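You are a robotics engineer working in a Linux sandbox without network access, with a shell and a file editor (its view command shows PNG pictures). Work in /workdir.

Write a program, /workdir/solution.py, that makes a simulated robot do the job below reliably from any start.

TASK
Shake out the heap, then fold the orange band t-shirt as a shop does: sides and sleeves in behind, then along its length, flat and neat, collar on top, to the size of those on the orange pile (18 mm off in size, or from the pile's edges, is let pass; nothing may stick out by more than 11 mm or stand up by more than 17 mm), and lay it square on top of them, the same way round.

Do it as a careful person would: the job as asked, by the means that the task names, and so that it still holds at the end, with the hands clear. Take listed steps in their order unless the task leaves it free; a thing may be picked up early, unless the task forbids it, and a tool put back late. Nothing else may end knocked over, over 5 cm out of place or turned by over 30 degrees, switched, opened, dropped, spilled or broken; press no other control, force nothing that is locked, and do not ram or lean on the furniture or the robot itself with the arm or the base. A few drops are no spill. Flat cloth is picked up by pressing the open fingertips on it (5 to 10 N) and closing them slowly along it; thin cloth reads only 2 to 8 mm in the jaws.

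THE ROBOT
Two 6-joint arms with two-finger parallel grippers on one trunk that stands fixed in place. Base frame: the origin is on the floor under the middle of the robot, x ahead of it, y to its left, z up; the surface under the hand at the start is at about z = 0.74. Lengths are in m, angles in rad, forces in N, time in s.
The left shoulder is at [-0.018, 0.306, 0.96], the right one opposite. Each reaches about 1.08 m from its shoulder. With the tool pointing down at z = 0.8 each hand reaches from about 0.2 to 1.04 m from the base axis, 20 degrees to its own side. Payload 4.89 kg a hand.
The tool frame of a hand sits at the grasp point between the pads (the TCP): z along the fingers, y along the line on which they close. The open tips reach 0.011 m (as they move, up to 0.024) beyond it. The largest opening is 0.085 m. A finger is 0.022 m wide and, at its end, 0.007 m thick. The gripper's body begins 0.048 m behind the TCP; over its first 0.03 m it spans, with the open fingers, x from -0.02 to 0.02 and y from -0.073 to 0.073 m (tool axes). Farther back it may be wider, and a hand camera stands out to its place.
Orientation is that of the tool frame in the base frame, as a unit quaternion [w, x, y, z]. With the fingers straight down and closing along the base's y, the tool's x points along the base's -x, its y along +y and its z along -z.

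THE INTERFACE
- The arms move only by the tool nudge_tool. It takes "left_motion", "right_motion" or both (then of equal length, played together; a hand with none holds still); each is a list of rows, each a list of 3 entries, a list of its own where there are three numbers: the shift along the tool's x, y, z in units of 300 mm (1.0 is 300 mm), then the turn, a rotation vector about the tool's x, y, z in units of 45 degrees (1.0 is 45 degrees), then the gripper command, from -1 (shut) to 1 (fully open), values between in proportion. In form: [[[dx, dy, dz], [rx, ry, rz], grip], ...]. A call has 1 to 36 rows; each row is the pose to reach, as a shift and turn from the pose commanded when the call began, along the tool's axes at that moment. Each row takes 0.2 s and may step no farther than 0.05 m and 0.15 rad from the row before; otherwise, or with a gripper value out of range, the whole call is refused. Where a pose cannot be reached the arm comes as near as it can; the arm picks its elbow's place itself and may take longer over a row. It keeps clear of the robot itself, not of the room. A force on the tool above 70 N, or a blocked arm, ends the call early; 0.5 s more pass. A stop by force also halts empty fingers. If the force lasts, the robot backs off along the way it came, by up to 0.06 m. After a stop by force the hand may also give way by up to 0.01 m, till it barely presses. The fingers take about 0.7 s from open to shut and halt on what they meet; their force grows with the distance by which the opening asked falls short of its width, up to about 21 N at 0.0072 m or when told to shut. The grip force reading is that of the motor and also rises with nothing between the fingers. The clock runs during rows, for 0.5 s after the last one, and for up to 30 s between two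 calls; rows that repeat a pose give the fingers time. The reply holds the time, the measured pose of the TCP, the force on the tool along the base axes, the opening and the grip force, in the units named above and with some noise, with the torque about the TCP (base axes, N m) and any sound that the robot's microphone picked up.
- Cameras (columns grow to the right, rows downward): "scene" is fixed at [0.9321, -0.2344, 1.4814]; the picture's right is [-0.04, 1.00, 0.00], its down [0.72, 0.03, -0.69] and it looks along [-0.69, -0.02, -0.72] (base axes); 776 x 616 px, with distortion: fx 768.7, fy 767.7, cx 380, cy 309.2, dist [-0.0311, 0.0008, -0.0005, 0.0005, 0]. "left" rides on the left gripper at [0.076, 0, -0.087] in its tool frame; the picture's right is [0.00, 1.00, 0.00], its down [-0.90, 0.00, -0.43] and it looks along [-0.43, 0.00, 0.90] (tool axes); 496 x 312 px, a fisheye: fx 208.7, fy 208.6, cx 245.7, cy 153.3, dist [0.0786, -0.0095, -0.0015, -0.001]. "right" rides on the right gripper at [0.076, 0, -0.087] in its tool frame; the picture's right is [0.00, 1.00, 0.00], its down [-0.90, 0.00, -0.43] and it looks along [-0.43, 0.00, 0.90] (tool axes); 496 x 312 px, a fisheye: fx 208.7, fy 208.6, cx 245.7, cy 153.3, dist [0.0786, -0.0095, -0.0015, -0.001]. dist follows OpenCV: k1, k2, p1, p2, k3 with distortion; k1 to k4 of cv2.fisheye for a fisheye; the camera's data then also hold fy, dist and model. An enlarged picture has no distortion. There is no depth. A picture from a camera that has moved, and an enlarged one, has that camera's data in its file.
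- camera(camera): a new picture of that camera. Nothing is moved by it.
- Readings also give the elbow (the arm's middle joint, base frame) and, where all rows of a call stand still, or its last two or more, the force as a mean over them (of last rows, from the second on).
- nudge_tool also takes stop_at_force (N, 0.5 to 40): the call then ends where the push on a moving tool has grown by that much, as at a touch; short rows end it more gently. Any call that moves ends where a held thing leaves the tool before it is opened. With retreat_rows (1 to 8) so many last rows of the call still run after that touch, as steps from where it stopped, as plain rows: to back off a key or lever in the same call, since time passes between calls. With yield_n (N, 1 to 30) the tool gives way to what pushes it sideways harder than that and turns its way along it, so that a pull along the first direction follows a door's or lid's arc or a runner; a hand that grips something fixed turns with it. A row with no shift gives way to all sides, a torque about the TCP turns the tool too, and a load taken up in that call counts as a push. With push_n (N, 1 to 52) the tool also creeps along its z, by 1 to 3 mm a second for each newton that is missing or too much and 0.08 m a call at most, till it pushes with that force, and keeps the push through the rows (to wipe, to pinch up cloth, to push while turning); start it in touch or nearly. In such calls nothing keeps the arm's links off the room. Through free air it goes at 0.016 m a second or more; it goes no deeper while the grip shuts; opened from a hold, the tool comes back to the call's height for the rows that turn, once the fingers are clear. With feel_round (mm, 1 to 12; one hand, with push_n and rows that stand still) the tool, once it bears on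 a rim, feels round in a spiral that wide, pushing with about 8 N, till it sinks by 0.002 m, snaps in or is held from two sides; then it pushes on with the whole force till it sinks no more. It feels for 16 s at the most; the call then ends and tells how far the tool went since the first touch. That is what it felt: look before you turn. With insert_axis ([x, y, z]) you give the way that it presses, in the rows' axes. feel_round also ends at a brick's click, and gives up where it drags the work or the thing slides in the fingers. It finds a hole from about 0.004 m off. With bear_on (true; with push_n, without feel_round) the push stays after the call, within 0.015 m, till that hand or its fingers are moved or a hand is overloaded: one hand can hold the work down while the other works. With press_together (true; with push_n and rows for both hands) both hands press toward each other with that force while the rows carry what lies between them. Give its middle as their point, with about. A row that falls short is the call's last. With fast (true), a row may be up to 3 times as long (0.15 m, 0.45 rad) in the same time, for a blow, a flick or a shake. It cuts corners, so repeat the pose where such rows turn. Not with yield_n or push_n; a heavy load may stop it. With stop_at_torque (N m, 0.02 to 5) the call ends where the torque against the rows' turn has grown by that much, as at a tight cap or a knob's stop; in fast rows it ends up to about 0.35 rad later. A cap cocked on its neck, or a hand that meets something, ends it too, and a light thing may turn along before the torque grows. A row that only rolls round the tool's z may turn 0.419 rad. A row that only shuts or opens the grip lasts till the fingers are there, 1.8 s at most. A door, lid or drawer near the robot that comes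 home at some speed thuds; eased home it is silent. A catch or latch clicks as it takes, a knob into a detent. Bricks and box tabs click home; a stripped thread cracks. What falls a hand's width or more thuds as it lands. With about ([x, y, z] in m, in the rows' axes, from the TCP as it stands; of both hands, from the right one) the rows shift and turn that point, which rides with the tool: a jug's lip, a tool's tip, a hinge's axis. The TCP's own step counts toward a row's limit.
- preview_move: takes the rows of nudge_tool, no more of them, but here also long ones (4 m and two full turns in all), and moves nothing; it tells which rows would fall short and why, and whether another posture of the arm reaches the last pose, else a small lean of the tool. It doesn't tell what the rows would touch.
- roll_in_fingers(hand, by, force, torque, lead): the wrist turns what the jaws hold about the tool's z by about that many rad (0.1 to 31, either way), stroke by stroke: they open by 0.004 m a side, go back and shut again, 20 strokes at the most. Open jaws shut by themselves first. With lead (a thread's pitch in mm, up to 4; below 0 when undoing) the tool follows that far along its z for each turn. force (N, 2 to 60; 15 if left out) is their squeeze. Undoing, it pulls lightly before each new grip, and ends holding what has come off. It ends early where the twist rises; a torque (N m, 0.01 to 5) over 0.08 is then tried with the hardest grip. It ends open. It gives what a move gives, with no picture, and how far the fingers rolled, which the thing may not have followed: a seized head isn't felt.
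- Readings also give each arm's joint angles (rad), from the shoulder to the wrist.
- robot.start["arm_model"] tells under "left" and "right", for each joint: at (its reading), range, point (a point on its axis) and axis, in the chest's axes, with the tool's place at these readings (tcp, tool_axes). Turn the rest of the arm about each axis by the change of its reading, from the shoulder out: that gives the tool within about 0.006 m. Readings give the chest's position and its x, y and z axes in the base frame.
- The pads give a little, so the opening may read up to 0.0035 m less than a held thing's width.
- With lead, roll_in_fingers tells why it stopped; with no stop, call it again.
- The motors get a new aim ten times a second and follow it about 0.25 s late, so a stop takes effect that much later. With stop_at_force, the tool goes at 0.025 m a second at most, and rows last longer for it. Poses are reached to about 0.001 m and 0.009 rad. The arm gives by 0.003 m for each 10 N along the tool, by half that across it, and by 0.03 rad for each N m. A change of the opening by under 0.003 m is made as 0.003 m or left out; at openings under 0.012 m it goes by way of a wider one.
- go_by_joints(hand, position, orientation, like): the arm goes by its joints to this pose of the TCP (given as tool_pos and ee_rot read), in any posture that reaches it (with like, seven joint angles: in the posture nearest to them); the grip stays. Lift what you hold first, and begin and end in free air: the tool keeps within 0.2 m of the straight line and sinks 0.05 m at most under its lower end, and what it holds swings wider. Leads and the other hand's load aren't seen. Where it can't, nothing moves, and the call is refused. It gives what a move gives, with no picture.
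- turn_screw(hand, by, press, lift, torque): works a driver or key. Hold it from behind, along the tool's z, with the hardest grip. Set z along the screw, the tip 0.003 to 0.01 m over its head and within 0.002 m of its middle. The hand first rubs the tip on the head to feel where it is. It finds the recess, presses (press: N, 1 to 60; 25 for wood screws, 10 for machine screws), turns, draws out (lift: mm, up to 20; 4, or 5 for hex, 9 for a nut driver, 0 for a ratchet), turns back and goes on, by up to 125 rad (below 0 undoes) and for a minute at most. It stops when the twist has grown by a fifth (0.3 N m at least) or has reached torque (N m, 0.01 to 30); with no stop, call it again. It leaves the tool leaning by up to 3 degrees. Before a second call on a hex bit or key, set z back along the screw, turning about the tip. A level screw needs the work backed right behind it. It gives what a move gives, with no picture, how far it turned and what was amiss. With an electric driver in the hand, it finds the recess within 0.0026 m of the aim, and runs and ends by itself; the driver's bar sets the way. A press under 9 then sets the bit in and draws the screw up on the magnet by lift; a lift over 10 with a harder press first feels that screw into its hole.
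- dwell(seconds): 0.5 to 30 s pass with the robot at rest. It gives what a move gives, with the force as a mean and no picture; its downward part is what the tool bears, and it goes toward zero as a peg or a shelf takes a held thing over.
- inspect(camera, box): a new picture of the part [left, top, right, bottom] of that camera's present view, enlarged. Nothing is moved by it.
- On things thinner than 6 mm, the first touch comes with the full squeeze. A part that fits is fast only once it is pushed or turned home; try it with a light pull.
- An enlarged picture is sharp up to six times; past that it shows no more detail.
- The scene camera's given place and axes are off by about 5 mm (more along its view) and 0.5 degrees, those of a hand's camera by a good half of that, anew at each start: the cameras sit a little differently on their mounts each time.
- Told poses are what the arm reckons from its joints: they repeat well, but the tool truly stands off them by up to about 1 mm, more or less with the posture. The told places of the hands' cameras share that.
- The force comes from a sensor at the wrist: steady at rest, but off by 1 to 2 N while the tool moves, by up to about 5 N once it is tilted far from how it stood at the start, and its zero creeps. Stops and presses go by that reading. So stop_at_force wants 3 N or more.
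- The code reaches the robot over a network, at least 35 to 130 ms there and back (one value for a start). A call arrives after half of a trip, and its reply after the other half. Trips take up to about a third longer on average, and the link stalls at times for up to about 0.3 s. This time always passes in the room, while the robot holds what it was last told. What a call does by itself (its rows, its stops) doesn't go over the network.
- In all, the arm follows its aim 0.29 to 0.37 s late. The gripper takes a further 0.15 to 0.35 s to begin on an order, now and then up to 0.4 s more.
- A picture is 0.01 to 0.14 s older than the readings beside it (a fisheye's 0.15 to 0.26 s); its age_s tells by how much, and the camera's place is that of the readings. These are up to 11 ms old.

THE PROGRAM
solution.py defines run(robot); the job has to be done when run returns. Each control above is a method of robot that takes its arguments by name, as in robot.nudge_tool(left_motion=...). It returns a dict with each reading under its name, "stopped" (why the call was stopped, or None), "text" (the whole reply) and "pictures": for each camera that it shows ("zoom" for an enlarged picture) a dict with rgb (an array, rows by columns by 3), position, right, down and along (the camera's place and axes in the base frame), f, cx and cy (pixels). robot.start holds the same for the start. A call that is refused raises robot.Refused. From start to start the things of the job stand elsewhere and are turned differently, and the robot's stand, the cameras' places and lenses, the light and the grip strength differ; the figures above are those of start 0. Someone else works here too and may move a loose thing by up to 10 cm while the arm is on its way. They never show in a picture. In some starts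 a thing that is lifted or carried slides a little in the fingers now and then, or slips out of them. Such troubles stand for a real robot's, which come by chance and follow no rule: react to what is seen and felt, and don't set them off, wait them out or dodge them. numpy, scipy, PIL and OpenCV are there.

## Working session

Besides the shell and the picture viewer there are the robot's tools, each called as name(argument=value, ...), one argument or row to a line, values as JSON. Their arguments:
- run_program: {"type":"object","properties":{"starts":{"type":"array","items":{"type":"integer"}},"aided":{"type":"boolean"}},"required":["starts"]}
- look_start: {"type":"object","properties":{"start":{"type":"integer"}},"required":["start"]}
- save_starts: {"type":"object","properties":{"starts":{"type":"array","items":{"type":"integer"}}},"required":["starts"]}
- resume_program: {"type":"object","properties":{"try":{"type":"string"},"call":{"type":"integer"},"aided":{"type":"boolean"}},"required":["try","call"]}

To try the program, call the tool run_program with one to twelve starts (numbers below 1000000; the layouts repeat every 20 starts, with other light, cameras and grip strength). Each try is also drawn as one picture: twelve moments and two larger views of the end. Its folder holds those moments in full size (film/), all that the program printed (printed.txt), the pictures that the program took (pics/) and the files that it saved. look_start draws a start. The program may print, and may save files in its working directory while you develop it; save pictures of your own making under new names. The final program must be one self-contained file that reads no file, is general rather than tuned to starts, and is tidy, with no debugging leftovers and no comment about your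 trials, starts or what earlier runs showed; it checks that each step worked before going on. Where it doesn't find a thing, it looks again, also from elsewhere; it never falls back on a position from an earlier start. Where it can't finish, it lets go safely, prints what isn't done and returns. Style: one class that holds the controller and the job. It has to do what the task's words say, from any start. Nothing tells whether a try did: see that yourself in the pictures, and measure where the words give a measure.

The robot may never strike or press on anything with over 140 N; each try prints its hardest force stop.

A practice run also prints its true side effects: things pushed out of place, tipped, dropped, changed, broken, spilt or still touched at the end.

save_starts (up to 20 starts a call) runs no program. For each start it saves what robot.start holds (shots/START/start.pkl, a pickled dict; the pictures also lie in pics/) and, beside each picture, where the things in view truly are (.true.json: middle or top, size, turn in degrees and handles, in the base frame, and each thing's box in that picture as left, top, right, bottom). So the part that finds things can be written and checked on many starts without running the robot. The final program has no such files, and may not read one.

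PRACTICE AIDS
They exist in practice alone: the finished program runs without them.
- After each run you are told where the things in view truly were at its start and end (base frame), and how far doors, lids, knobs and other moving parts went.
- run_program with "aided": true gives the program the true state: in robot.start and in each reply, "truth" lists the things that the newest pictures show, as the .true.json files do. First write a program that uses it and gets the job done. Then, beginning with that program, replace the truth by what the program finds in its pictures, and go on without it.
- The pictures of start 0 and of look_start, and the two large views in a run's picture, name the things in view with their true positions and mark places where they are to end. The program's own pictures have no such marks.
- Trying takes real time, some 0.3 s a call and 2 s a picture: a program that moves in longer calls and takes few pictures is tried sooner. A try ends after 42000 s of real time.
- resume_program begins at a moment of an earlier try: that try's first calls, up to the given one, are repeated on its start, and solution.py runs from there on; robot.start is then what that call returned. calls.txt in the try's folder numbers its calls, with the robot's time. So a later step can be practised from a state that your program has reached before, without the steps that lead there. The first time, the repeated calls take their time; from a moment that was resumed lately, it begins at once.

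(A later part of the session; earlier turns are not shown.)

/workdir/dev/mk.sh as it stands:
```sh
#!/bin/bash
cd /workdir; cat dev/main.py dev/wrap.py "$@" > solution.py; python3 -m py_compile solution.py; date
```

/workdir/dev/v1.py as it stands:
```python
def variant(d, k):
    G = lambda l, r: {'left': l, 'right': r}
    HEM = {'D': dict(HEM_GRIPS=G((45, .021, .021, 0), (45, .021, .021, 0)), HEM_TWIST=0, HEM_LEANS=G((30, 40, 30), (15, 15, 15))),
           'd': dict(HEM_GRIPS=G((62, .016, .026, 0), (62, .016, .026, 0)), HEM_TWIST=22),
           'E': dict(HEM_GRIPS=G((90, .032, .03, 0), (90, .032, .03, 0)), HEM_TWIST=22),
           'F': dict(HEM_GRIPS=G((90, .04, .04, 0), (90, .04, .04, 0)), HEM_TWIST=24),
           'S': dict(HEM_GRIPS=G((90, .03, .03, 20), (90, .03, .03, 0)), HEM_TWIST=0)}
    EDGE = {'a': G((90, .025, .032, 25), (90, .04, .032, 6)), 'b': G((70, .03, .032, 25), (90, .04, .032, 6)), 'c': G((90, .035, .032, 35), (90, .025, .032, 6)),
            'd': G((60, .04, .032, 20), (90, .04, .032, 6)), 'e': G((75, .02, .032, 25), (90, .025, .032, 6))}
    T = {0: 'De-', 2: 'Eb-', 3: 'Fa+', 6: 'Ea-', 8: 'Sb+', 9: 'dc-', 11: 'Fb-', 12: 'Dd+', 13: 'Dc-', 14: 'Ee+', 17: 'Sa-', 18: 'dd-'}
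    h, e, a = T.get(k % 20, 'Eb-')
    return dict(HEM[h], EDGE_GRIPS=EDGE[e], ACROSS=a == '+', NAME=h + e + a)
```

```bash
cd /workdir; cat dev/t12.py; python3 dev/t12.py 346 stack | cut -c1-200 | awk 'NR%3==1' | head -60
```

```text
import sys,numpy as np,pickle; sys.path.insert(0,'/workdir/dev')
from main import *
import kin
rec=pickle.load(open(f'/tmp/mock/m_start{sys.argv[1]}/rec.pkl','rb'))
for who,both in rec:
    if sys.argv[2] not in who: continue
    print(who)
    for b in both:
        P={h:Pose(b[h][0],b[h][1],(b[h][2]+1)*0.0425) for h in SIGN}; o=''
        for h in SIGN:
            q=kin.ik(h,*P[h][:2]); sp,ht=fingertips(P[h]); o+=f" {h[0]} {np.round([*sp,ht],3)} tilt {np.degrees(np.arccos(-P[h].axes[2,2])):.0f}@{heading_of(P[h].axes[:,2]):.0f} st {stretch(h,P[h]):.3f} q6 {None if q is None else round(q[0][5],1)}"
        print(o,f"cl {1000*clearance(P):.0f} ({1000*kin.clearance(*P['left'][:2],*P['right'][:2]):.0f})")
hover<stack
 l [0.5  0.2  0.26] tilt 0@-71 st 0.474 q6 -0.5 r [ 0.633 -0.351  0.338] tilt nan@-170 st 0.591 q6 -0.1 cl 339 (450)
 l [0.524 0.118 0.214] tilt 7@-30 st 0.472 q6 -0.2 r [ 0.681 -0.227  0.244] tilt 2@-133 st 0.614 q6 0.1 cl 260 (278)
 l [ 0.599 -0.128  0.08 ] tilt 26@-14 st 0.572 q6 0.6 r [ 0.742 -0.128  0.08 ] tilt 9@-133 st 0.682 q6 0.3 cl 61 (52)
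pinch<stack
 l [ 0.599 -0.138 -0.001] tilt 27@-23 st 0.564 q6 0.6 r [ 0.742 -0.138 -0.001] tilt 12@-120 st 0.675 q6 0.3 cl 62 (53)
 l [ 0.599 -0.148 -0.001] tilt 36@-47 st 0.533 q6 0.6 r [ 0.742 -0.148 -0.001] tilt 27@-103 st 0.703 q6 0.4 cl 60 (52)
 l [ 0.599 -0.158  0.025] tilt 35@-42 st 0.544 q6 0.7 r [ 0.742 -0.158  0.025] tilt 19@-109 st 0.684 q6 0.3 cl 63 (54)
 l [ 0.599 -0.197  0.092] tilt 35@-42 st 0.575 q6 0.8 r [ 0.742 -0.197  0.092] tilt 17@-111 st 0.674 q6 0.3 cl 63 (55)
 l [ 0.599 -0.245  0.152] tilt 30@-32 st 0.645 q6 0.8 r [ 0.742 -0.245  0.152] tilt 12@-121 st 0.665 q6 0.1 cl 63 (54)
 l [ 0.599 -0.297  0.209] tilt 25@-9 st 0.742 q6 0.8 r [ 0.742 -0.297  0.209] tilt 6@-157 st 0.665 q6 0.0 cl 29 (51)
 l [ 0.596 -0.331  0.26 ] tilt 25@-9 st 0.785 q6 0.7 r [ 0.734 -0.354  0.26 ] tilt 6@171 st 0.671 q6 0.1 cl 13 (51)
 l [ 0.591 -0.357  0.309] tilt 25@-23 st 0.802 q6 0.4 r [ 0.723 -0.412  0.309] tilt 6@157 st 0.682 q6 0.2 cl 13 (54)
 l [ 0.594 -0.392  0.309] tilt 28@-42 st 0.804 q6 0.1 r [ 0.701 -0.483  0.309] tilt 6@140 st 0.663 q6 0.4 cl 49 (56)
 l [ 0.6   -0.431  0.309] tilt 35@-56 st 0.805 q6 -0.1 r [ 0.675 -0.549  0.309] tilt 6@123 st 0.646 q6 0.6 cl 74 (66)
 l [ 0.612 -0.481  0.299] tilt 50@-60 st 0.799 q6 -0.4 r [ 0.642 -0.615  0.316] tilt 3@4 st 0.605 q6 0.8 cl 82 (74)
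stack<stack
 l [ 0.592 -0.526  0.231] tilt 57@-67 st 0.802 q6 -0.6 r [ 0.577 -0.661  0.274] tilt 16@-46 st 0.481 q6 1.0 cl 75 (67)
 l [ 0.541 -0.524  0.183] tilt 53@-65 st 0.777 q6 -0.7 r [ 0.519 -0.66   0.223] tilt 20@-29 st 0.385 q6 0.9 cl 72 (64)
 l [ 0.494 -0.523  0.137] tilt 52@-63 st 0.755 q6 -0.9 r [ 0.464 -0.658  0.172] tilt 23@-18 st 0.300 q6 0.8 cl 40 (67)
 l [ 0.455 -0.521  0.093] tilt 57@-63 st 0.735 q6 -1.1 r [ 0.415 -0.656  0.119] tilt 24@-11 st 0.237 q6 0.7 cl 14 (62)
 l [ 0.425 -0.52   0.056] tilt 56@-65 st 0.727 q6 -1.2 r [ 0.379 -0.655  0.063] tilt 25@-7 st 0.186 q6 0.6 cl 6 (44)
 l [ 0.416 -0.518  0.029] tilt 54@-66 st 0.726 q6 -1.3 r [ 0.368 -0.654  0.037] tilt 26@-6 st 0.173 q6 0.6 cl 3 (41)
 l [ 0.396 -0.512  0.046] tilt 54@-69 st 0.711 q6 -1.3 r [ 0.347 -0.647  0.046] tilt 26@-6 st 0.157 q6 0.5 cl 2 (37)/workdir/dev/t12.py:11: RuntimeWarning: invalid value encountered in arccos
  q=kin.ik(h,*P[h][:2]); sp,ht=fingertips(P[h]); o+=f" {h[0]} {np.round([*sp,ht],3)} tilt {np.degrees(np.arccos(-P[h].axes[2,2])):.0f}@{heading_of(P[h].axes[:,2]):.0f} st {stretch(h,P[h]):.3f} q6 {None if q is None else round(q[0][5],1)}"
```

```bash
cd /workdir && ./dev/mk.sh dev/v1.py && wc -l solution.py dev/main.py dev/wrap.py dev/v1.py && cat dev/main.py
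```

```text
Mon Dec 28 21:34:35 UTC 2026
  1153 solution.py
  1038 dev/main.py
   103 dev/wrap.py
    12 dev/v1.py
  2306 total
"""Shakes out a heaped t-shirt, folds it as a shop does and lays it on the pile of folded ones.

Lengths are in m and angles in degrees. Heights count from the table top. On the shirt, v runs from
the middle of the hem to the collar and u across, to the left of v.
"""
import time
from collections import namedtuple

import cv2
import numpy as np
from scipy.spatial import cKDTree
from scipy.spatial.distance import cdist
from scipy.spatial.transform import Rotation

# The robot
SIGN = {"left": 1, "right": -1}
SHOULDER = {hand: np.array([0.06, 0.42 * sign, 0.96]) for hand, sign in SIGN.items()}
UPPER_ARM, FOREARM = 0.425, 0.392
LEAST_STRETCH, MOST_STRETCH = 0.17, 0.812
WIDE_OPEN = 0.085
CAMERA_PLACE = np.array([0.076, 0.0, -0.087])
CAMERA_AXES = np.array([[0.0, 1.0, 0.0], [-0.903, 0.0, -0.43], [-0.43, 0.0, 0.903]])
QUICK, BRISK, STEADY, GENTLE = 0.12, 0.09, 0.06, 0.03  # travel in one row
TIME_ALLOWED = 30000

# An arm counts as a string of balls along its links: their shares in each joint, and their radii
BALLS = np.vstack([np.linspace(np.eye(9)[link], np.eye(9)[link + 1], count + 1)[1:]
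                   for link, count in enumerate((2, 9, 3, 9, 2, 2, 4, 1))])
BALL_RADII = BALLS @ (0.065, 0.097, 0.123, 0.07, 0.05, 0.064, 0.051, 0.04, 0.02)

# The table, and the map that pictures are redrawn to
TABLE = 0.74
PILE_TOP = 0.041
MAP_CORNER = np.array([0.2, -1.0])
MAP_CELL = 0.002
MAP_SIZE = (600, 500)
VIEWPOINTS = ((0.66, -0.26), (0.52, -0.15), (0.8, -0.5), (0.5, -0.5))

# The shirt
HEM_CORNER = np.array([0.172, 0.0])
HALF_SHIRT = np.array([HEM_CORNER, (0.175, 0.278), (0.212, 0.264), (0.269, 0.355),
                       (0.15, 0.436), (0.056, 0.48), (0.03, 0.463)])
SHIRT = np.vstack([HALF_SHIRT, HALF_SHIRT[::-1] * (-1, 1)])
LOWER_BODY = np.array([(0.174, 0.23), HEM_CORNER, HEM_CORNER * (-1, 1), (-0.174, 0.23)])

Pose = namedtuple("Pose", "place axes gap")
Frame = namedtuple("Frame", "origin heading")
Patch = namedtuple("Patch", "points rim printed")
Tip = namedtuple("Tip", "place outward")
Grab = namedtuple("Grab", "anchor outward yaw lean gap step")


class Setback(Exception):
    """A step went wrong in such a way that the shirt has to be shaken out anew."""


class Missed(Setback):
    """A pinch came up empty; the shirt still lies as it did."""


# ---------------------------------------------------------------- geometry

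def length(vector):
    return np.linalg.norm(vector, axis=-1)


def unit(vector):
    return np.asarray(vector, float) / (length(vector) + 1e-12)


def direction(heading):
    return np.array([np.cos(np.radians(heading)), np.sin(np.radians(heading))])


def heading_of(vector):
    return np.degrees(np.arctan2(vector[1], vector[0]))


def nearest_angle(angle, to, period=360):
    return (angle - to + period / 2) % period - period / 2 + to


def frame_axes(frame):
    return np.array([direction(frame.heading + 90), direction(frame.heading)])


def to_world(frame, points):
    return frame.origin + np.asarray(points) @ frame_axes(frame)


def to_local(frame, points):
    return (points - frame.origin) @ frame_axes(frame).T


def along_line(corners, step=0.008):
    return np.vstack([np.linspace(a, b, max(1, int(length(b - a) / step)), endpoint=False)
                      for a, b in zip(corners, corners[1:])])


def outline(width=np.inf, sides=(1, -1)):
    """Points round the flat shirt, with the given sides folded in to this width."""
    points = along_line(np.vstack([SHIRT, SHIRT[:1]]))
    points[:, 0] = np.clip(points[:, 0], -width / 2 if -1 in sides else -1, width / 2 if 1 in sides else 1)
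    return points


def fit(model, rim, frame, scales=(0.02, 0.012, 0.008, 0.005, 0.005), rounds=4):
    """Slides and turns the model's points onto the rim. Gives their frame and how far each is off."""
    tree = cKDTree(rim)
    for scale in np.repeat(scales, rounds):
        points = to_world(frame, model)
        off, nearest = tree.query(points)
        weights = 1 / (1 + (off / scale) ** 2)
        middle = np.average(points, 0, weights)
        arm, pull = points - middle, rim[nearest] - points
        turn = weights @ (arm[:, 0] * pull[:, 1] - arm[:, 1] * pull[:, 0]) / (weights @ length(arm) ** 2)
        swing = turn * np.array([-1, 1]) * (frame.origin - middle)[::-1]
        frame = Frame(frame.origin + swing + np.average(pull, 0, weights), frame.heading + np.degrees(turn))
    return frame, tree.query(to_world(frame, model))[0]


def fit_box(rim, heading):
    """The frame in the middle of a folded shirt, turned to its straight sides, and its width and length."""
    frame = Frame(rim.mean(0), heading)
    for _ in range(4):
        local = to_local(frame, rim)
        low, high = np.percentile(local, (4, 96), axis=0)
        local -= (low + high) / 2
        sides = local[np.abs(local[:, 1]) < 0.36 * (high - low)[1]]
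        slope = np.mean([np.polyfit(*sides[sides[:, 0] * side > 0].T[::-1], 1)[0] for side in (1, -1)])
        frame = Frame(to_world(frame, (low + high) / 2), frame.heading + np.degrees(np.arctan(slope)))
    return frame, high - low


# ---------------------------------------------------------------- hand poses

def swing_to(hand, place):
    """The heading of the arm's plane with its wrist over this place."""
    way = np.subtract(place[:2], SHOULDER[hand][:2])
    return heading_of(way) + SIGN[hand] * np.degrees(np.arcsin(min(1, 0.134 / length(way))))


def arm_joints(hand, pose):
    """The bends of the arm from the shoulder to the wrist, then the gripper's body and its camera."""
    shoulder, fingers = SHOULDER[hand], pose.axes[:, 2]
    wrist = pose.place - 0.242 * fingers
    ahead = np.append(direction(swing_to(hand, wrist)), 0)
    aside = np.array([-ahead[1], ahead[0], 0])
    knuckle = wrist - 0.1 * unit(np.cross(fingers, aside))
    end = knuckle - aside * ((knuckle - shoulder) @ aside)
    span = np.clip(length(end - shoulder), 0.05, MOST_STRETCH)
    rise = (np.arctan2(end[2] - shoulder[2], (end - shoulder) @ ahead)
            + np.arccos((span ** 2 + UPPER_ARM ** 2 - FOREARM ** 2) / (2 * UPPER_ARM * span)))
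    elbow = shoulder + UPPER_ARM * (np.cos(rise) * ahead + (0, 0, np.sin(rise)))
    inward = -0.138 * SIGN[hand] * aside
    return np.array([shoulder, shoulder + inward, elbow + inward, elbow, end, knuckle, wrist,
                     pose.place - 0.07 * fingers, pose.place + pose.axes @ CAMERA_PLACE])


def stretch(hand, pose):
    joints = arm_joints(hand, pose)
    return length(joints[4] - joints[0])


def clearance(poses):
    left, right = (BALLS @ arm_joints(hand, poses[hand]) for hand in SIGN)
    return np.min(cdist(left, right) - BALL_RADII - BALL_RADII[:, None])


def tip_offset(axes, gap):
    """From the TCP to the point between the fingertips, taken at the level of their lowest corner."""
    beyond = 0.024 - 0.057 + np.sqrt(0.057 ** 2 - (gap / 2 - 0.005) ** 2)
    return beyond * axes[:, 2] - (0, 0, (gap / 2 + 0.007) * abs(axes[2, 1]) + 0.011 * abs(axes[2, 0]))


def fingertips(pose):
    """Spot and height of the fingertips."""
    tip = pose.place + tip_offset(pose.axes, pose.gap)
    return tip[:2], tip[2] - TABLE


def leaned(lean):
    return cv2.Rodrigues(np.radians((lean[1], -lean[0], 0.0)))[0]


def yawed(yaw):
    return Rotation.from_euler("z", yaw, degrees=True).as_matrix()


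def pose_at(hand, spot, height, axes, gap):
    """Fingertips over the spot, the tool swung outward from these axes as far as reach needs."""
    farthest = unit((*unit(np.subtract(spot, SHOULDER[hand][:2])), -0.37))
    pivot, tried = unit(np.cross(axes[:, 2], farthest)), []
    for more in np.arange(0, np.arccos(min(1, axes[:, 2] @ farthest)) + 0.01, 0.035):
        turned = cv2.Rodrigues(more * pivot)[0] @ axes
        pose = Pose(np.array([*spot, TABLE + height]) - tip_offset(turned, gap), turned, gap)
        tried.append((stretch(hand, pose), more, pose))
        if tried[-1][0] < MOST_STRETCH:
            break
    return min(tried)[2]


def kept_apart(poses):
    """The poses of both hands, one of them swung about its fingertips to let the other arm pass.

    Where the arms cross, the nearer hand lies down; side by side, the left one turns its wrist forward.
    """
    beyond = fingertips(poses["left"])[0][0] - fingertips(poses["right"])[0][0]
    hand = "right" if beyond > 0.1 else "left"
    (spot, height), (_, axes, gap) = fingertips(poses[hand]), poses[hand]
    flattest = min(np.cos(np.radians(np.interp(height, (0.01, 0.08, 0.2), (40, 60, 78)))), -axes[2, 2] - 0.001)
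    options = [(clearance(poses), 0, poses)]
    for more in range(3, 80, 3):
        turned = (leaned((0, -SIGN[hand] * more)) if abs(beyond) > 0.1 else yawed(-more)) @ axes
        if options[-1][0] > 0 or -turned[2, 2] < flattest:
            break
        option = {**poses, hand: pose_at(hand, spot, height, turned, gap)}
        if stretch(hand, option[hand]) > MOST_STRETCH:
            break
        options.append((clearance(option), more, option))
    return max(options)[2]


def hand_pose(hand, spot, height, yaw, lean=(0, 0), gap=0.0):
    """Fingers down but for `lean`, the level direction and angle that they point aside by."""
    return pose_at(hand, spot, height, leaned(lean) @ yawed(yaw) * (-1, 1, -1), gap)


def turn_between(start, end):
    return Rotation.from_matrix(start.axes.T @ end.axes).as_rotvec()


def blend(start, end, part):
    turn = Rotation.from_rotvec(part * turn_between(start, end)).as_matrix()
    return Pose(start.place + part * (end.place - start.place), start.axes @ turn,
                start.gap + part * (end.gap - start.gap))


def steps_between(start, end, pace):
    """Evenly spaced poses of both hands, up to and with the last."""
    count = int(np.ceil(max(max(length(end[hand].place - start[hand].place) / pace,
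                                length(turn_between(start[hand], end[hand])) / min(0.38, 0.08 + 4 * pace), 1)
                            for hand in SIGN)))
    return [{hand: blend(start[hand], end[hand], (i + 1) / count) for hand in SIGN} for i in range(count)]


def row(start, pose):
    return [((pose.place - start.place) @ start.axes / 0.3).tolist(),
            (turn_between(start, pose) / (np.pi / 4)).tolist(),
            float(np.clip(2 * pose.gap / WIDE_OPEN - 1, -1, 1))]


def grab_at(hand, edge, outward, bite, lean=(0, 0), step=0.0, turn=0):
    """A pinch of so much of this edge. The hand's yaw leaves room for the turn that is to follow.

    One finger presses on the cloth at the anchor, `step` higher than the other on a thick fold.
    """
    yaw = nearest_angle(heading_of(outward) - 90, swing_to(hand, edge) - np.clip(turn / 2, -78, 78), 180)
    return Grab(edge - bite * outward, outward, yaw, np.array(lean, float), bite + 0.016, step)


def pinch_pose(hand, grab, height, shut=0.0):
    gap = grab.gap * (1 - shut)
    inward = max(5, np.degrees(np.arctan(grab.step / (gap + 0.014))))
    spot = grab.anchor + (gap / 2 + 0.004 * shut) * grab.outward
    return hand_pose(hand, spot, height, grab.yaw, grab.lean - inward * grab.outward, gap)


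def held_pose(hand, grab, spot, height, turn, lean):
    """The hand with the cloth of this grab turned by the matrix `turn` from how it lay.

    The fingers point in from the edge as nearly in the cloth's plane as this much lean allows.
    """
    axes = turn @ leaned(-90 * grab.outward) @ yawed(grab.yaw) * (-1, 1, -1)
    excess = max(0, np.degrees(np.arccos(np.clip(-axes[2, 2], -1, 1))) - lean)
    raised = leaned(-excess * unit(axes[:2, 2])) @ turn @ leaned(-90 * grab.outward)
    return pose_at(hand, spot, height, raised @ leaned(grab.lean) @ yawed(grab.yaw) * (-1, 1, -1), 0.0)


def plan_grabs(tips, turn=0, way=None):
    """Pinches of these tips, closing along `way` or as nearly so as the arms allow; None if there are none."""
    options = sorted(((swivel, slant) for swivel in range(-90, 91, 15) for slant in range(-32, 33, 8)),
                     key=lambda option: abs(option[0]) + 2 * abs(option[1]))
    grabs, poses = {}, {}
    for hand in sorted(tips, key=lambda hand: -tips[hand].place[0]):
        place, outward = tips[hand]
        for swivel, slant in options:
            heading = heading_of(outward if way is None else way) + swivel
            closing = direction(heading)
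            if closing @ outward < -0.01:
                continue
            grabs[hand] = grab_at(hand, place - 0.022 * outward + 0.02 * closing, closing, 0.028,
                                  slant * direction(heading + 90), turn=turn)
            pose = poses[hand] = pinch_pose(hand, grabs[hand], 0.0)
            if (0.03 < -pose.axes[:2, 2] @ closing < 0.16 and pose.axes[2, 2] < -0.82
                    and LEAST_STRETCH < stretch(hand, pose) and (len(poses) < 2 or clearance(poses) > 0)):
                break
        else:
            return None
    return grabs


# ---------------------------------------------------------------- pictures

def top_view(picture, height):
    """The picture redrawn as a map of the level plane at this height."""
    lens = np.array([[picture["f"], 0, picture["cx"]], [0, picture["f"], picture["cy"]], [0, 0, 1]])
    axes = np.array([picture["right"], picture["down"], picture["along"]])
    corner = np.array([*MAP_CORNER, TABLE + height]) - picture["position"]
    plane = np.column_stack([(0, MAP_CELL, 0), (MAP_CELL, 0, 0), corner])
    return cv2.warpPerspective(picture["rgb"], lens @ axes @ plane, MAP_SIZE,
                               flags=cv2.INTER_LINEAR | cv2.WARP_INVERSE_MAP)


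def disk(radius):
    return cv2.getStructuringElement(cv2.MORPH_ELLIPSE, (2 * round(radius / MAP_CELL) + 1,) * 2)


def filled(points):
    """Map mask of the convex hull of these places."""
    cells = np.round((points - MAP_CORNER) / MAP_CELL).astype(np.int32)[:, ::-1].copy()
    return cv2.fillConvexPoly(np.zeros(MAP_SIZE[::-1], np.uint8), cv2.convexHull(cells), 1)


def places(mask):
    return MAP_CORNER + MAP_CELL * np.argwhere(mask)


def area(patch):
    return len(patch.points) * MAP_CELL ** 2


def enclosing(patch):
    """Middle and radius of the smallest circle round a patch."""
    return cv2.minEnclosingCircle(patch.rim.astype(np.float32))


def cloth_patches(image, hidden=None):
    """The orange patches on the table, the largest first. Colours are judged against the wood's."""
    red, green, blue = cv2.split(cv2.GaussianBlur(image.astype(np.float32), (0, 0), 0.7) + 1)
    green, blue = np.log(green / red), np.log(blue / red)
    wood = (red > 70) & (green > -0.48) & (green < -0.1) & (blue < -0.25)
    if wood.sum() < 500:
        return []
    green, blue = green - np.median(green[wood]), blue - np.median(blue[wood])
    wood = (red > 0.3 * np.median(red[wood])) & (np.abs(green) < 0.12) & (np.abs(blue) < 0.25)
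    orange = (red > 25) & (green < -0.21) & (green > -0.8) & (blue < -0.12)
    bright = (orange & (red > 0.4 * np.median(red[wood]))) | wood
< truncated lines 356-783 >
... = sorted(tips, key=lambda tip: -tip.place @ direction(75))
        held = self.take_two([pair, pair[::-1]], 75)
        if held:
            self.lay_away(self.hang(held, np.array([0.47, -0.28]), 0.5, 75, 0.6))
        return bool(held)

    def working_frame(self):
        """Where the shirt is folded: the collar to the right, clear of the pile."""
        tree = cKDTree(self.pile_rim)
        frames = [Frame(np.array([x, -0.02]), -90.0) for x in np.arange(0.67, 0.705, 0.01)]
        return max(frames, key=lambda frame: min(0.04, tree.query(to_world(frame, outline()))[0].min()))

    def lay_by_hem(self, tips, turn_over):
        """Hangs the shirt from its hem corners and lays it out at the working place; tells whether it could."""
        square = heading_of(tips[0].place - tips[1].place) + 90
        way = direction(nearest_angle(square, heading_of(tips[0].outward + tips[1].outward), 180))
        pair = tips if (direction(square) @ way < 0) != turn_over else tips[::-1]
        held = self.take_two([pair, pair[::-1]], 180, way)
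        if not held:
            return False
        x, y = self.working_frame().origin - (0, 0.02)
        span = self.hang(held, np.array([x - 0.03, -0.22]), 0.52, 130, 0.42)
        if not 0.26 < span < 0.38:
            self.lay_away(span)
            return True

        # The left tool lies down to pass under the right arm, whose tool leans outward to lift its elbow.
        def stage(pace, place, height, left, right):
            return pace, self.pair(np.array([x, place]), height, 180, span, (0, -right), (-left, right / 2))

        out, far, back = self.SWING
        far = max(far, SHOULDER["left"][1] - np.sqrt(1.03 ** 2 - (x - span / 2 - SHOULDER["left"][0]) ** 2))
        self.move((BRISK, self.pair(np.array([x - 0.015, -0.2]), 0.51, 155, span, (0, -10), (-10, 0))),
                  stage(BRISK, -0.2, 0.5, 40, 30), stage(out, far, 0.485, 80, 36), stage(back, -0.3, 0.25, 45, 20),
                  stage(back, y - 0.06, 0.045, 8, 4), stage(GENTLE, y, 0.006, 0, 0))
        self.still_holding(SIGN)
        self.let_go({hand: direction(90) for hand in SIGN}, 0.008)
        return True

    def regrip(self):
        """Takes the shirt by the best two tips that lie open: hem, sleeves, or else the farthest apart."""
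        tips = corners_of(self.shirt)
        shape = draped_shirt(self.shirt, self.last_held) if len(self.last_held) == 2 else None
        if self.frame:
            shape = to_world(self.frame, SHIRT)
        if shape is not None:
            hem = nearest_tips(tips, shape[[0, -1]], 0.05)
            if hem and 0.24 < length(hem[0].place - hem[1].place) < 0.38 and self.lay_by_hem(
                    hem, bool(self.frame) and face_up(self.shirt, self.frame)):
                return True
            sleeves = nearest_tips(tips, shape[[3, -4]], 0.11)
            if sleeves and length(sleeves[0].place - sleeves[1].place) > 0.43 and self.lay_by_tips(sleeves):
                return True
        if len(self.last_held) == 2 and area(self.shirt) < 0.08:
            return False
        pairs = [(a, b) for i, a in enumerate(tips) for b in tips[:i] if length(a.place - b.place) > 0.4
                 and not all(any(length(tip.place - spot) < 0.09 for spot in self.last_held) for tip in (a, b))]
        pairs.sort(key=lambda pair: -length(pair[0].place - pair[1].place))
        return any(self.lay_by_tips(pair) for pair in pairs[:3])

    def lies_ready(self):
        if not self.frame or face_up(self.shirt, self.frame):
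            return False
        astray = length(to_local(self.working_frame(), to_world(self.frame, SHIRT)) - SHIRT).max()
        return astray < 0.07 and np.all(flaws(self.shirt, self.frame) < self.FLAWS)

    def spread_out(self):
        """Regrips the shirt till it lies flat and face down at the working place."""
        regrips = 0
        for _ in range(16):
            self.frame = find_hem(self.shirt) if area(self.shirt) > 0.09 else None
            if self.lies_ready():
                return
            if regrips < 6 and self.regrip():
                regrips += 1
            else:
                self.shake_by_tip()
                regrips = 0
            self.survey()
        raise Setback("the shirt did not come to lie flat")

    # ------------------------------------------------------------ folding

    def turn_over(self, grabs, line, outward, heights, leans, rows, pull=0.0, allowance=0.006):
        """Pulls the held edge `outward` and carries it in an arc back over the fold line, like a page."""
        held = {hand: self.tip(hand)[0] + pull * outward for hand in grabs}
        line = line + pull * outward
        stages = []
        if pull:
            stages = [(GENTLE, {hand: held_pose(hand, grab, held[hand] - back * outward, 0.015, np.eye(3), leans[hand][0])
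                                for hand, grab in grabs.items()}) for back in (pull - 0.015, 0)]
        for part in np.linspace(0, 1, rows + 1)[1:]:
            turn = leaned(np.interp(part, (0, 0.3, 0.6, 1), (0, 75, 105, 180)) * outward)
            poses = {}
            for hand, grab in grabs.items():
                start = (held[hand] - line) @ outward
                radius = start - allowance * part
                spot = held[hand] + (radius * np.cos(np.pi * part) - start) * outward
                height = 0.004 + (heights[hand] - 0.004) * part + 0.8 * radius * np.sin(np.pi * part)
                poses[hand] = held_pose(hand, grab, spot, height, turn, np.interp(part, (0, 0.5, 1), leans[hand]))
            stages.append((STEADY, poses))
        self.move(*stages)
        self.still_holding(SIGN)

    def fold_side(self, side, folded):
        """Folds one side with its sleeve onto the back."""
        width = self.WIDTH
        outward = side * direction(self.frame.heading + 90)
        edges = edge_at(self.shirt, self.frame, (side, 0), 0.018), sleeve_tip(self.shirt, self.frame, side)
        grabs = {hand: grab_at(hand, edge, outward, self.BITE) for hand, edge in zip(SIGN, edges)}
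        self.pinch(grabs)
        self.turn_over(grabs, to_world(self.frame, (side * width / 2, 0)), outward,
                       {"left": 0.011, "right": 0.012 + 0.003 * len(folded)}, dict.fromkeys(SIGN, (5, 15, self.FOLD_LEAN)), 11)
        self.let_go({hand: -outward for hand in SIGN}, self.SWEEP)
        self.survey(0.006)
        self.frame, off = fit(outline(width, folded), self.shirt.rim, self.frame)
        edges = [to_local(self.frame, edge_at(self.shirt, self.frame, (side, 0), v))[0] * side
                 for v in np.arange(0.03, 0.42, 0.03)]
        self.require(np.abs(np.subtract(edges, width / 2)).max() < 0.012, "a side fold is not straight")

    def pat(self, frame, spots, yaw, gap, level, clear):
        """Presses the cloth down to this level with both fingertips, at these places of the frame."""
        def stage(pace, spot, height):
            return pace, {"right": hand_pose("right", to_world(frame, spot), height, frame.heading + yaw, gap=gap)}

        self.move(stage(QUICK, spots[0], level + 0.06),
                  *[stage(BRISK, spot, level + rise) for spot in spots for rise in (clear, 0.006, 0, 0, clear)])

    def crease_sides(self):
        """Presses the two side folds flat, so that they stay shut."""
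        places = np.linspace(0.015, 0.435, 10) if self.ACROSS else np.linspace(0.028, 0.424, 7)
        inset = 0.035 if self.ACROSS else 0.009
        spots = [to_local(self.frame, edge_at(self.shirt, self.frame, (side, 0), v)) - (side * inset, 0)
                 for side in (1, -1) for v in places[::side]]
        self.pat(self.frame, spots, 0 if self.ACROSS else 90, 0.05 if self.ACROSS else 0.026, 0.002, 0.035)
        self.survey(0.005)
        self.frame, _ = fit(outline(self.WIDTH + 0.006), self.shirt.rim, self.frame)

    def corner_grabs(self, frame, grips, step, turn):
        """Pinches of the near end of the frame by its two corners: (skew, inset, depth, lean) for each."""
        grabs = {}
        for hand, sign in SIGN.items():
            skew, inset, depth, lean = grips[hand]
            end = to_local(frame, edge_at(self.shirt, frame, (0, -1), -sign * (0.105 - inset)))[1]
            side = to_local(frame, edge_at(self.shirt, frame, (-sign, 0), end + 0.03))[0]
            heading = frame.heading - sign * (90 + skew)
            anchor, bite = to_world(frame, (side + sign * inset, end + depth)), depth / np.sin(np.radians(skew))
            grabs[hand] = grab_at(hand, anchor + bite * direction(heading), direction(heading), bite,
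                                  lean * direction(heading - sign * 90), step, turn - sign * 2 * (90 - skew))
        return grabs

    def fold_length(self):
        """Folds the hem up to the shoulders."""
        grabs = self.corner_grabs(self.frame, self.HEM_GRIPS, self.HEM_STEP, 0)
        collar = to_local(self.frame, self.shirt.rim)[:, 1].max()
        if self.HEM_TWIST:
            spot = self.pinch({"left": grabs["left"]})["left"]
            grabs["left"] = grabs["left"]._replace(lean=self.HEM_TWIST * direction(self.frame.heading + 90))
            self.move((STEADY, {"left": held_pose("left", grabs["left"], spot, 0.003, np.eye(3), 15)}))
            self.pinch({"right": grabs["right"]})
        else:
            self.pinch(grabs)
        self.turn_over(grabs, to_world(self.frame, (0, collar - 0.243)), -direction(self.frame.heading),
                       {hand: 0.014 for hand in SIGN}, self.HEM_LEANS, 14, self.PULL, 0.016)
        self.let_go({hand: direction(2 * self.frame.heading + 180 - heading_of(grab.outward))
                     for hand, grab in grabs.items()}, 0.01)
        self.survey(0.012)
        self.frame, size = fit_box(self.shirt.rim, self.frame.heading)
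        self.require(np.abs(size - (0.21, 0.235)).max() < 0.014, "the folded shirt is not the size of the pile")

    # ------------------------------------------------------------ stacking

    def stack(self):
        """Lifts the shirt by its fold and lays it over, collar up, on the pile."""
        self.find_pile()
        frame, size = fit_box(self.shirt.rim, self.frame.heading)
        back, spin = -direction(frame.heading), nearest_angle(self.pile.heading - frame.heading - 180, 0)
        grabs = self.corner_grabs(frame, self.EDGE_GRIPS, self.EDGE_STEP, spin)
        self.hover(VIEWPOINTS[0], 0.3)
        held = self.pinch(grabs)
        middle = (held["left"] + held["right"]) / 2
        u, v = to_local(frame, middle)
        goal, drop, low = to_world(self.pile, (-u, v)), size[1] / 2 - v, PILE_TOP + 0.003
        laid = yawed(spin) @ leaned(180 * back)

        def stage(spot, height, turn, *leans):
            arms = {hand: turn @ (*(held[hand] - middle), 0) for hand in SIGN}
            return GENTLE, {hand: held_pose(hand, grabs[hand], spot + arm[:2], height + arm[2], turn, lean)
                            for (hand, arm), lean in zip(arms.items(), leans)}

        def laying(slant, ahead, height, steepness, lean):
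            """The shirt rises from the pile along a line that is slanted to bring the left hand within reach."""
            way = direction(self.pile.heading + slant)
            return stage(goal + ahead * way, low + height, leaned(-steepness * way) @ laid, lean, 25)

        for slant in range(0, 32, 2):
            hanging = drop * np.cos(np.radians(slant)) + size[0] / 2 * np.sin(np.radians(slant))
            first = (slant, hanging + self.RUN_IN, hanging + 0.03, self.STEEP, self.HANG_LEAN)
            if stretch("left", laying(*first)[1]["left"]) < MOST_STRETCH:
                break
        start, over = middle - 0.8 * drop * back, goal + first[1] * direction(self.pile.heading + slant)
        self.move(stage(middle - 0.01 * back, 0.025, leaned(15 * back), 25, 18),
                  stage(middle - 0.3 * drop * back, 0.55 * drop, leaned(65 * back), 30, 15),
                  stage(start, drop + 0.02, leaned(90 * back), 30, 12),
                  *[stage(start + part * (over - start), low + hanging + 0.035,
                          yawed(part * (spin + slant)) @ leaned(90 * back), *leans)
                    for part, *leans in ((0.25, 30, 12), (0.5, 40, 15), (0.75, 55, 35))],
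                  laying(*first))
        self.still_holding(SIGN)
        self.move(laying(slant, hanging + self.RUN_IN - 0.015, hanging - 0.005, self.STEEP, self.HANG_LEAN),
                  laying(slant, 0.45 * hanging + self.RUN_IN / 2, 0.55 * hanging, 60, self.HANG_LEAN),
                  laying(slant, 0.12 * hanging, 0.2 * hanging, 30, self.LAY_LEAN),
                  laying(slant, 0, 0, 0, self.LAY_LEAN))
        self.still_holding(SIGN)
        self.let_go({hand: (laid @ (*grab.outward, 0))[:2] for hand, grab in grabs.items()}, 0.008)
        self.shirt = self.look_down(self.pile.origin, 0.05)

    def smooth(self):
        """Presses the shirt on the pile flat, along its fold first."""
        spots = [(u, -0.102) for u in (0.025, -0.02, -0.05, 0.05)]
        spots += [(0.044 * side, v) for side in (1, -1) for v in (-0.05, 0.01, 0.07)[::side]]
        self.pat(self.pile, spots, 0, WIDE_OPEN, PILE_TOP + 0.009, 0.04)
        self.shirt = self.look_down(self.pile.origin, 0.05)

    # ------------------------------------------------------------ the job

    def put_down(self):
        """Gets the shirt back onto the table from wherever a step broke off."""
        holding = [hand for hand in SIGN if self.holds(hand)]
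        if not holding or max(self.tip(hand)[1] for hand in holding) < 0.04:
            return self.let_go()
        keep, other = ("right", "left") if "right" in holding else ("left", "right")
        pose = self.aim[other]._replace(gap=WIDE_OPEN)
        self.move((STEADY, {other: pose}), (STEADY, {other: pose._replace(place=pose.place + (0, 0, 0.05))}),
                  (QUICK, {other: hand_pose(other, (0.5, 0.3 if other == "left" else -0.72), 0.35, 0, gap=WIDE_OPEN)}))
        self.shake_and_draw_out(keep, self.tip(keep)[0])

    def run(self):
        self.find_pile()
        self.align_camera()
        self.survey()
        steps = [self.spread_out, lambda: self.fold_side(1, (1,)), lambda: self.fold_side(-1, (1, -1)),
                 self.crease_sides, self.fold_length, self.stack, self.smooth]
        done, troubles, trouble = 0, 0, None
        while done < len(steps) and troubles < 12 and time.time() < self.deadline:
            try:
                if trouble:
                    self.put_down()
                    self.survey()
                trouble = None
                steps[done]()
                done += 1
            except Setback as setback:
                print("Setback:", setback)
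                trouble, troubles = setback, troubles + 1
                if not isinstance(setback, Missed):
                    done = 0
        if done < len(steps):
            print("The shirt is not folded on the pile.")


def run(robot):
    ShirtFolder(robot).run()
```

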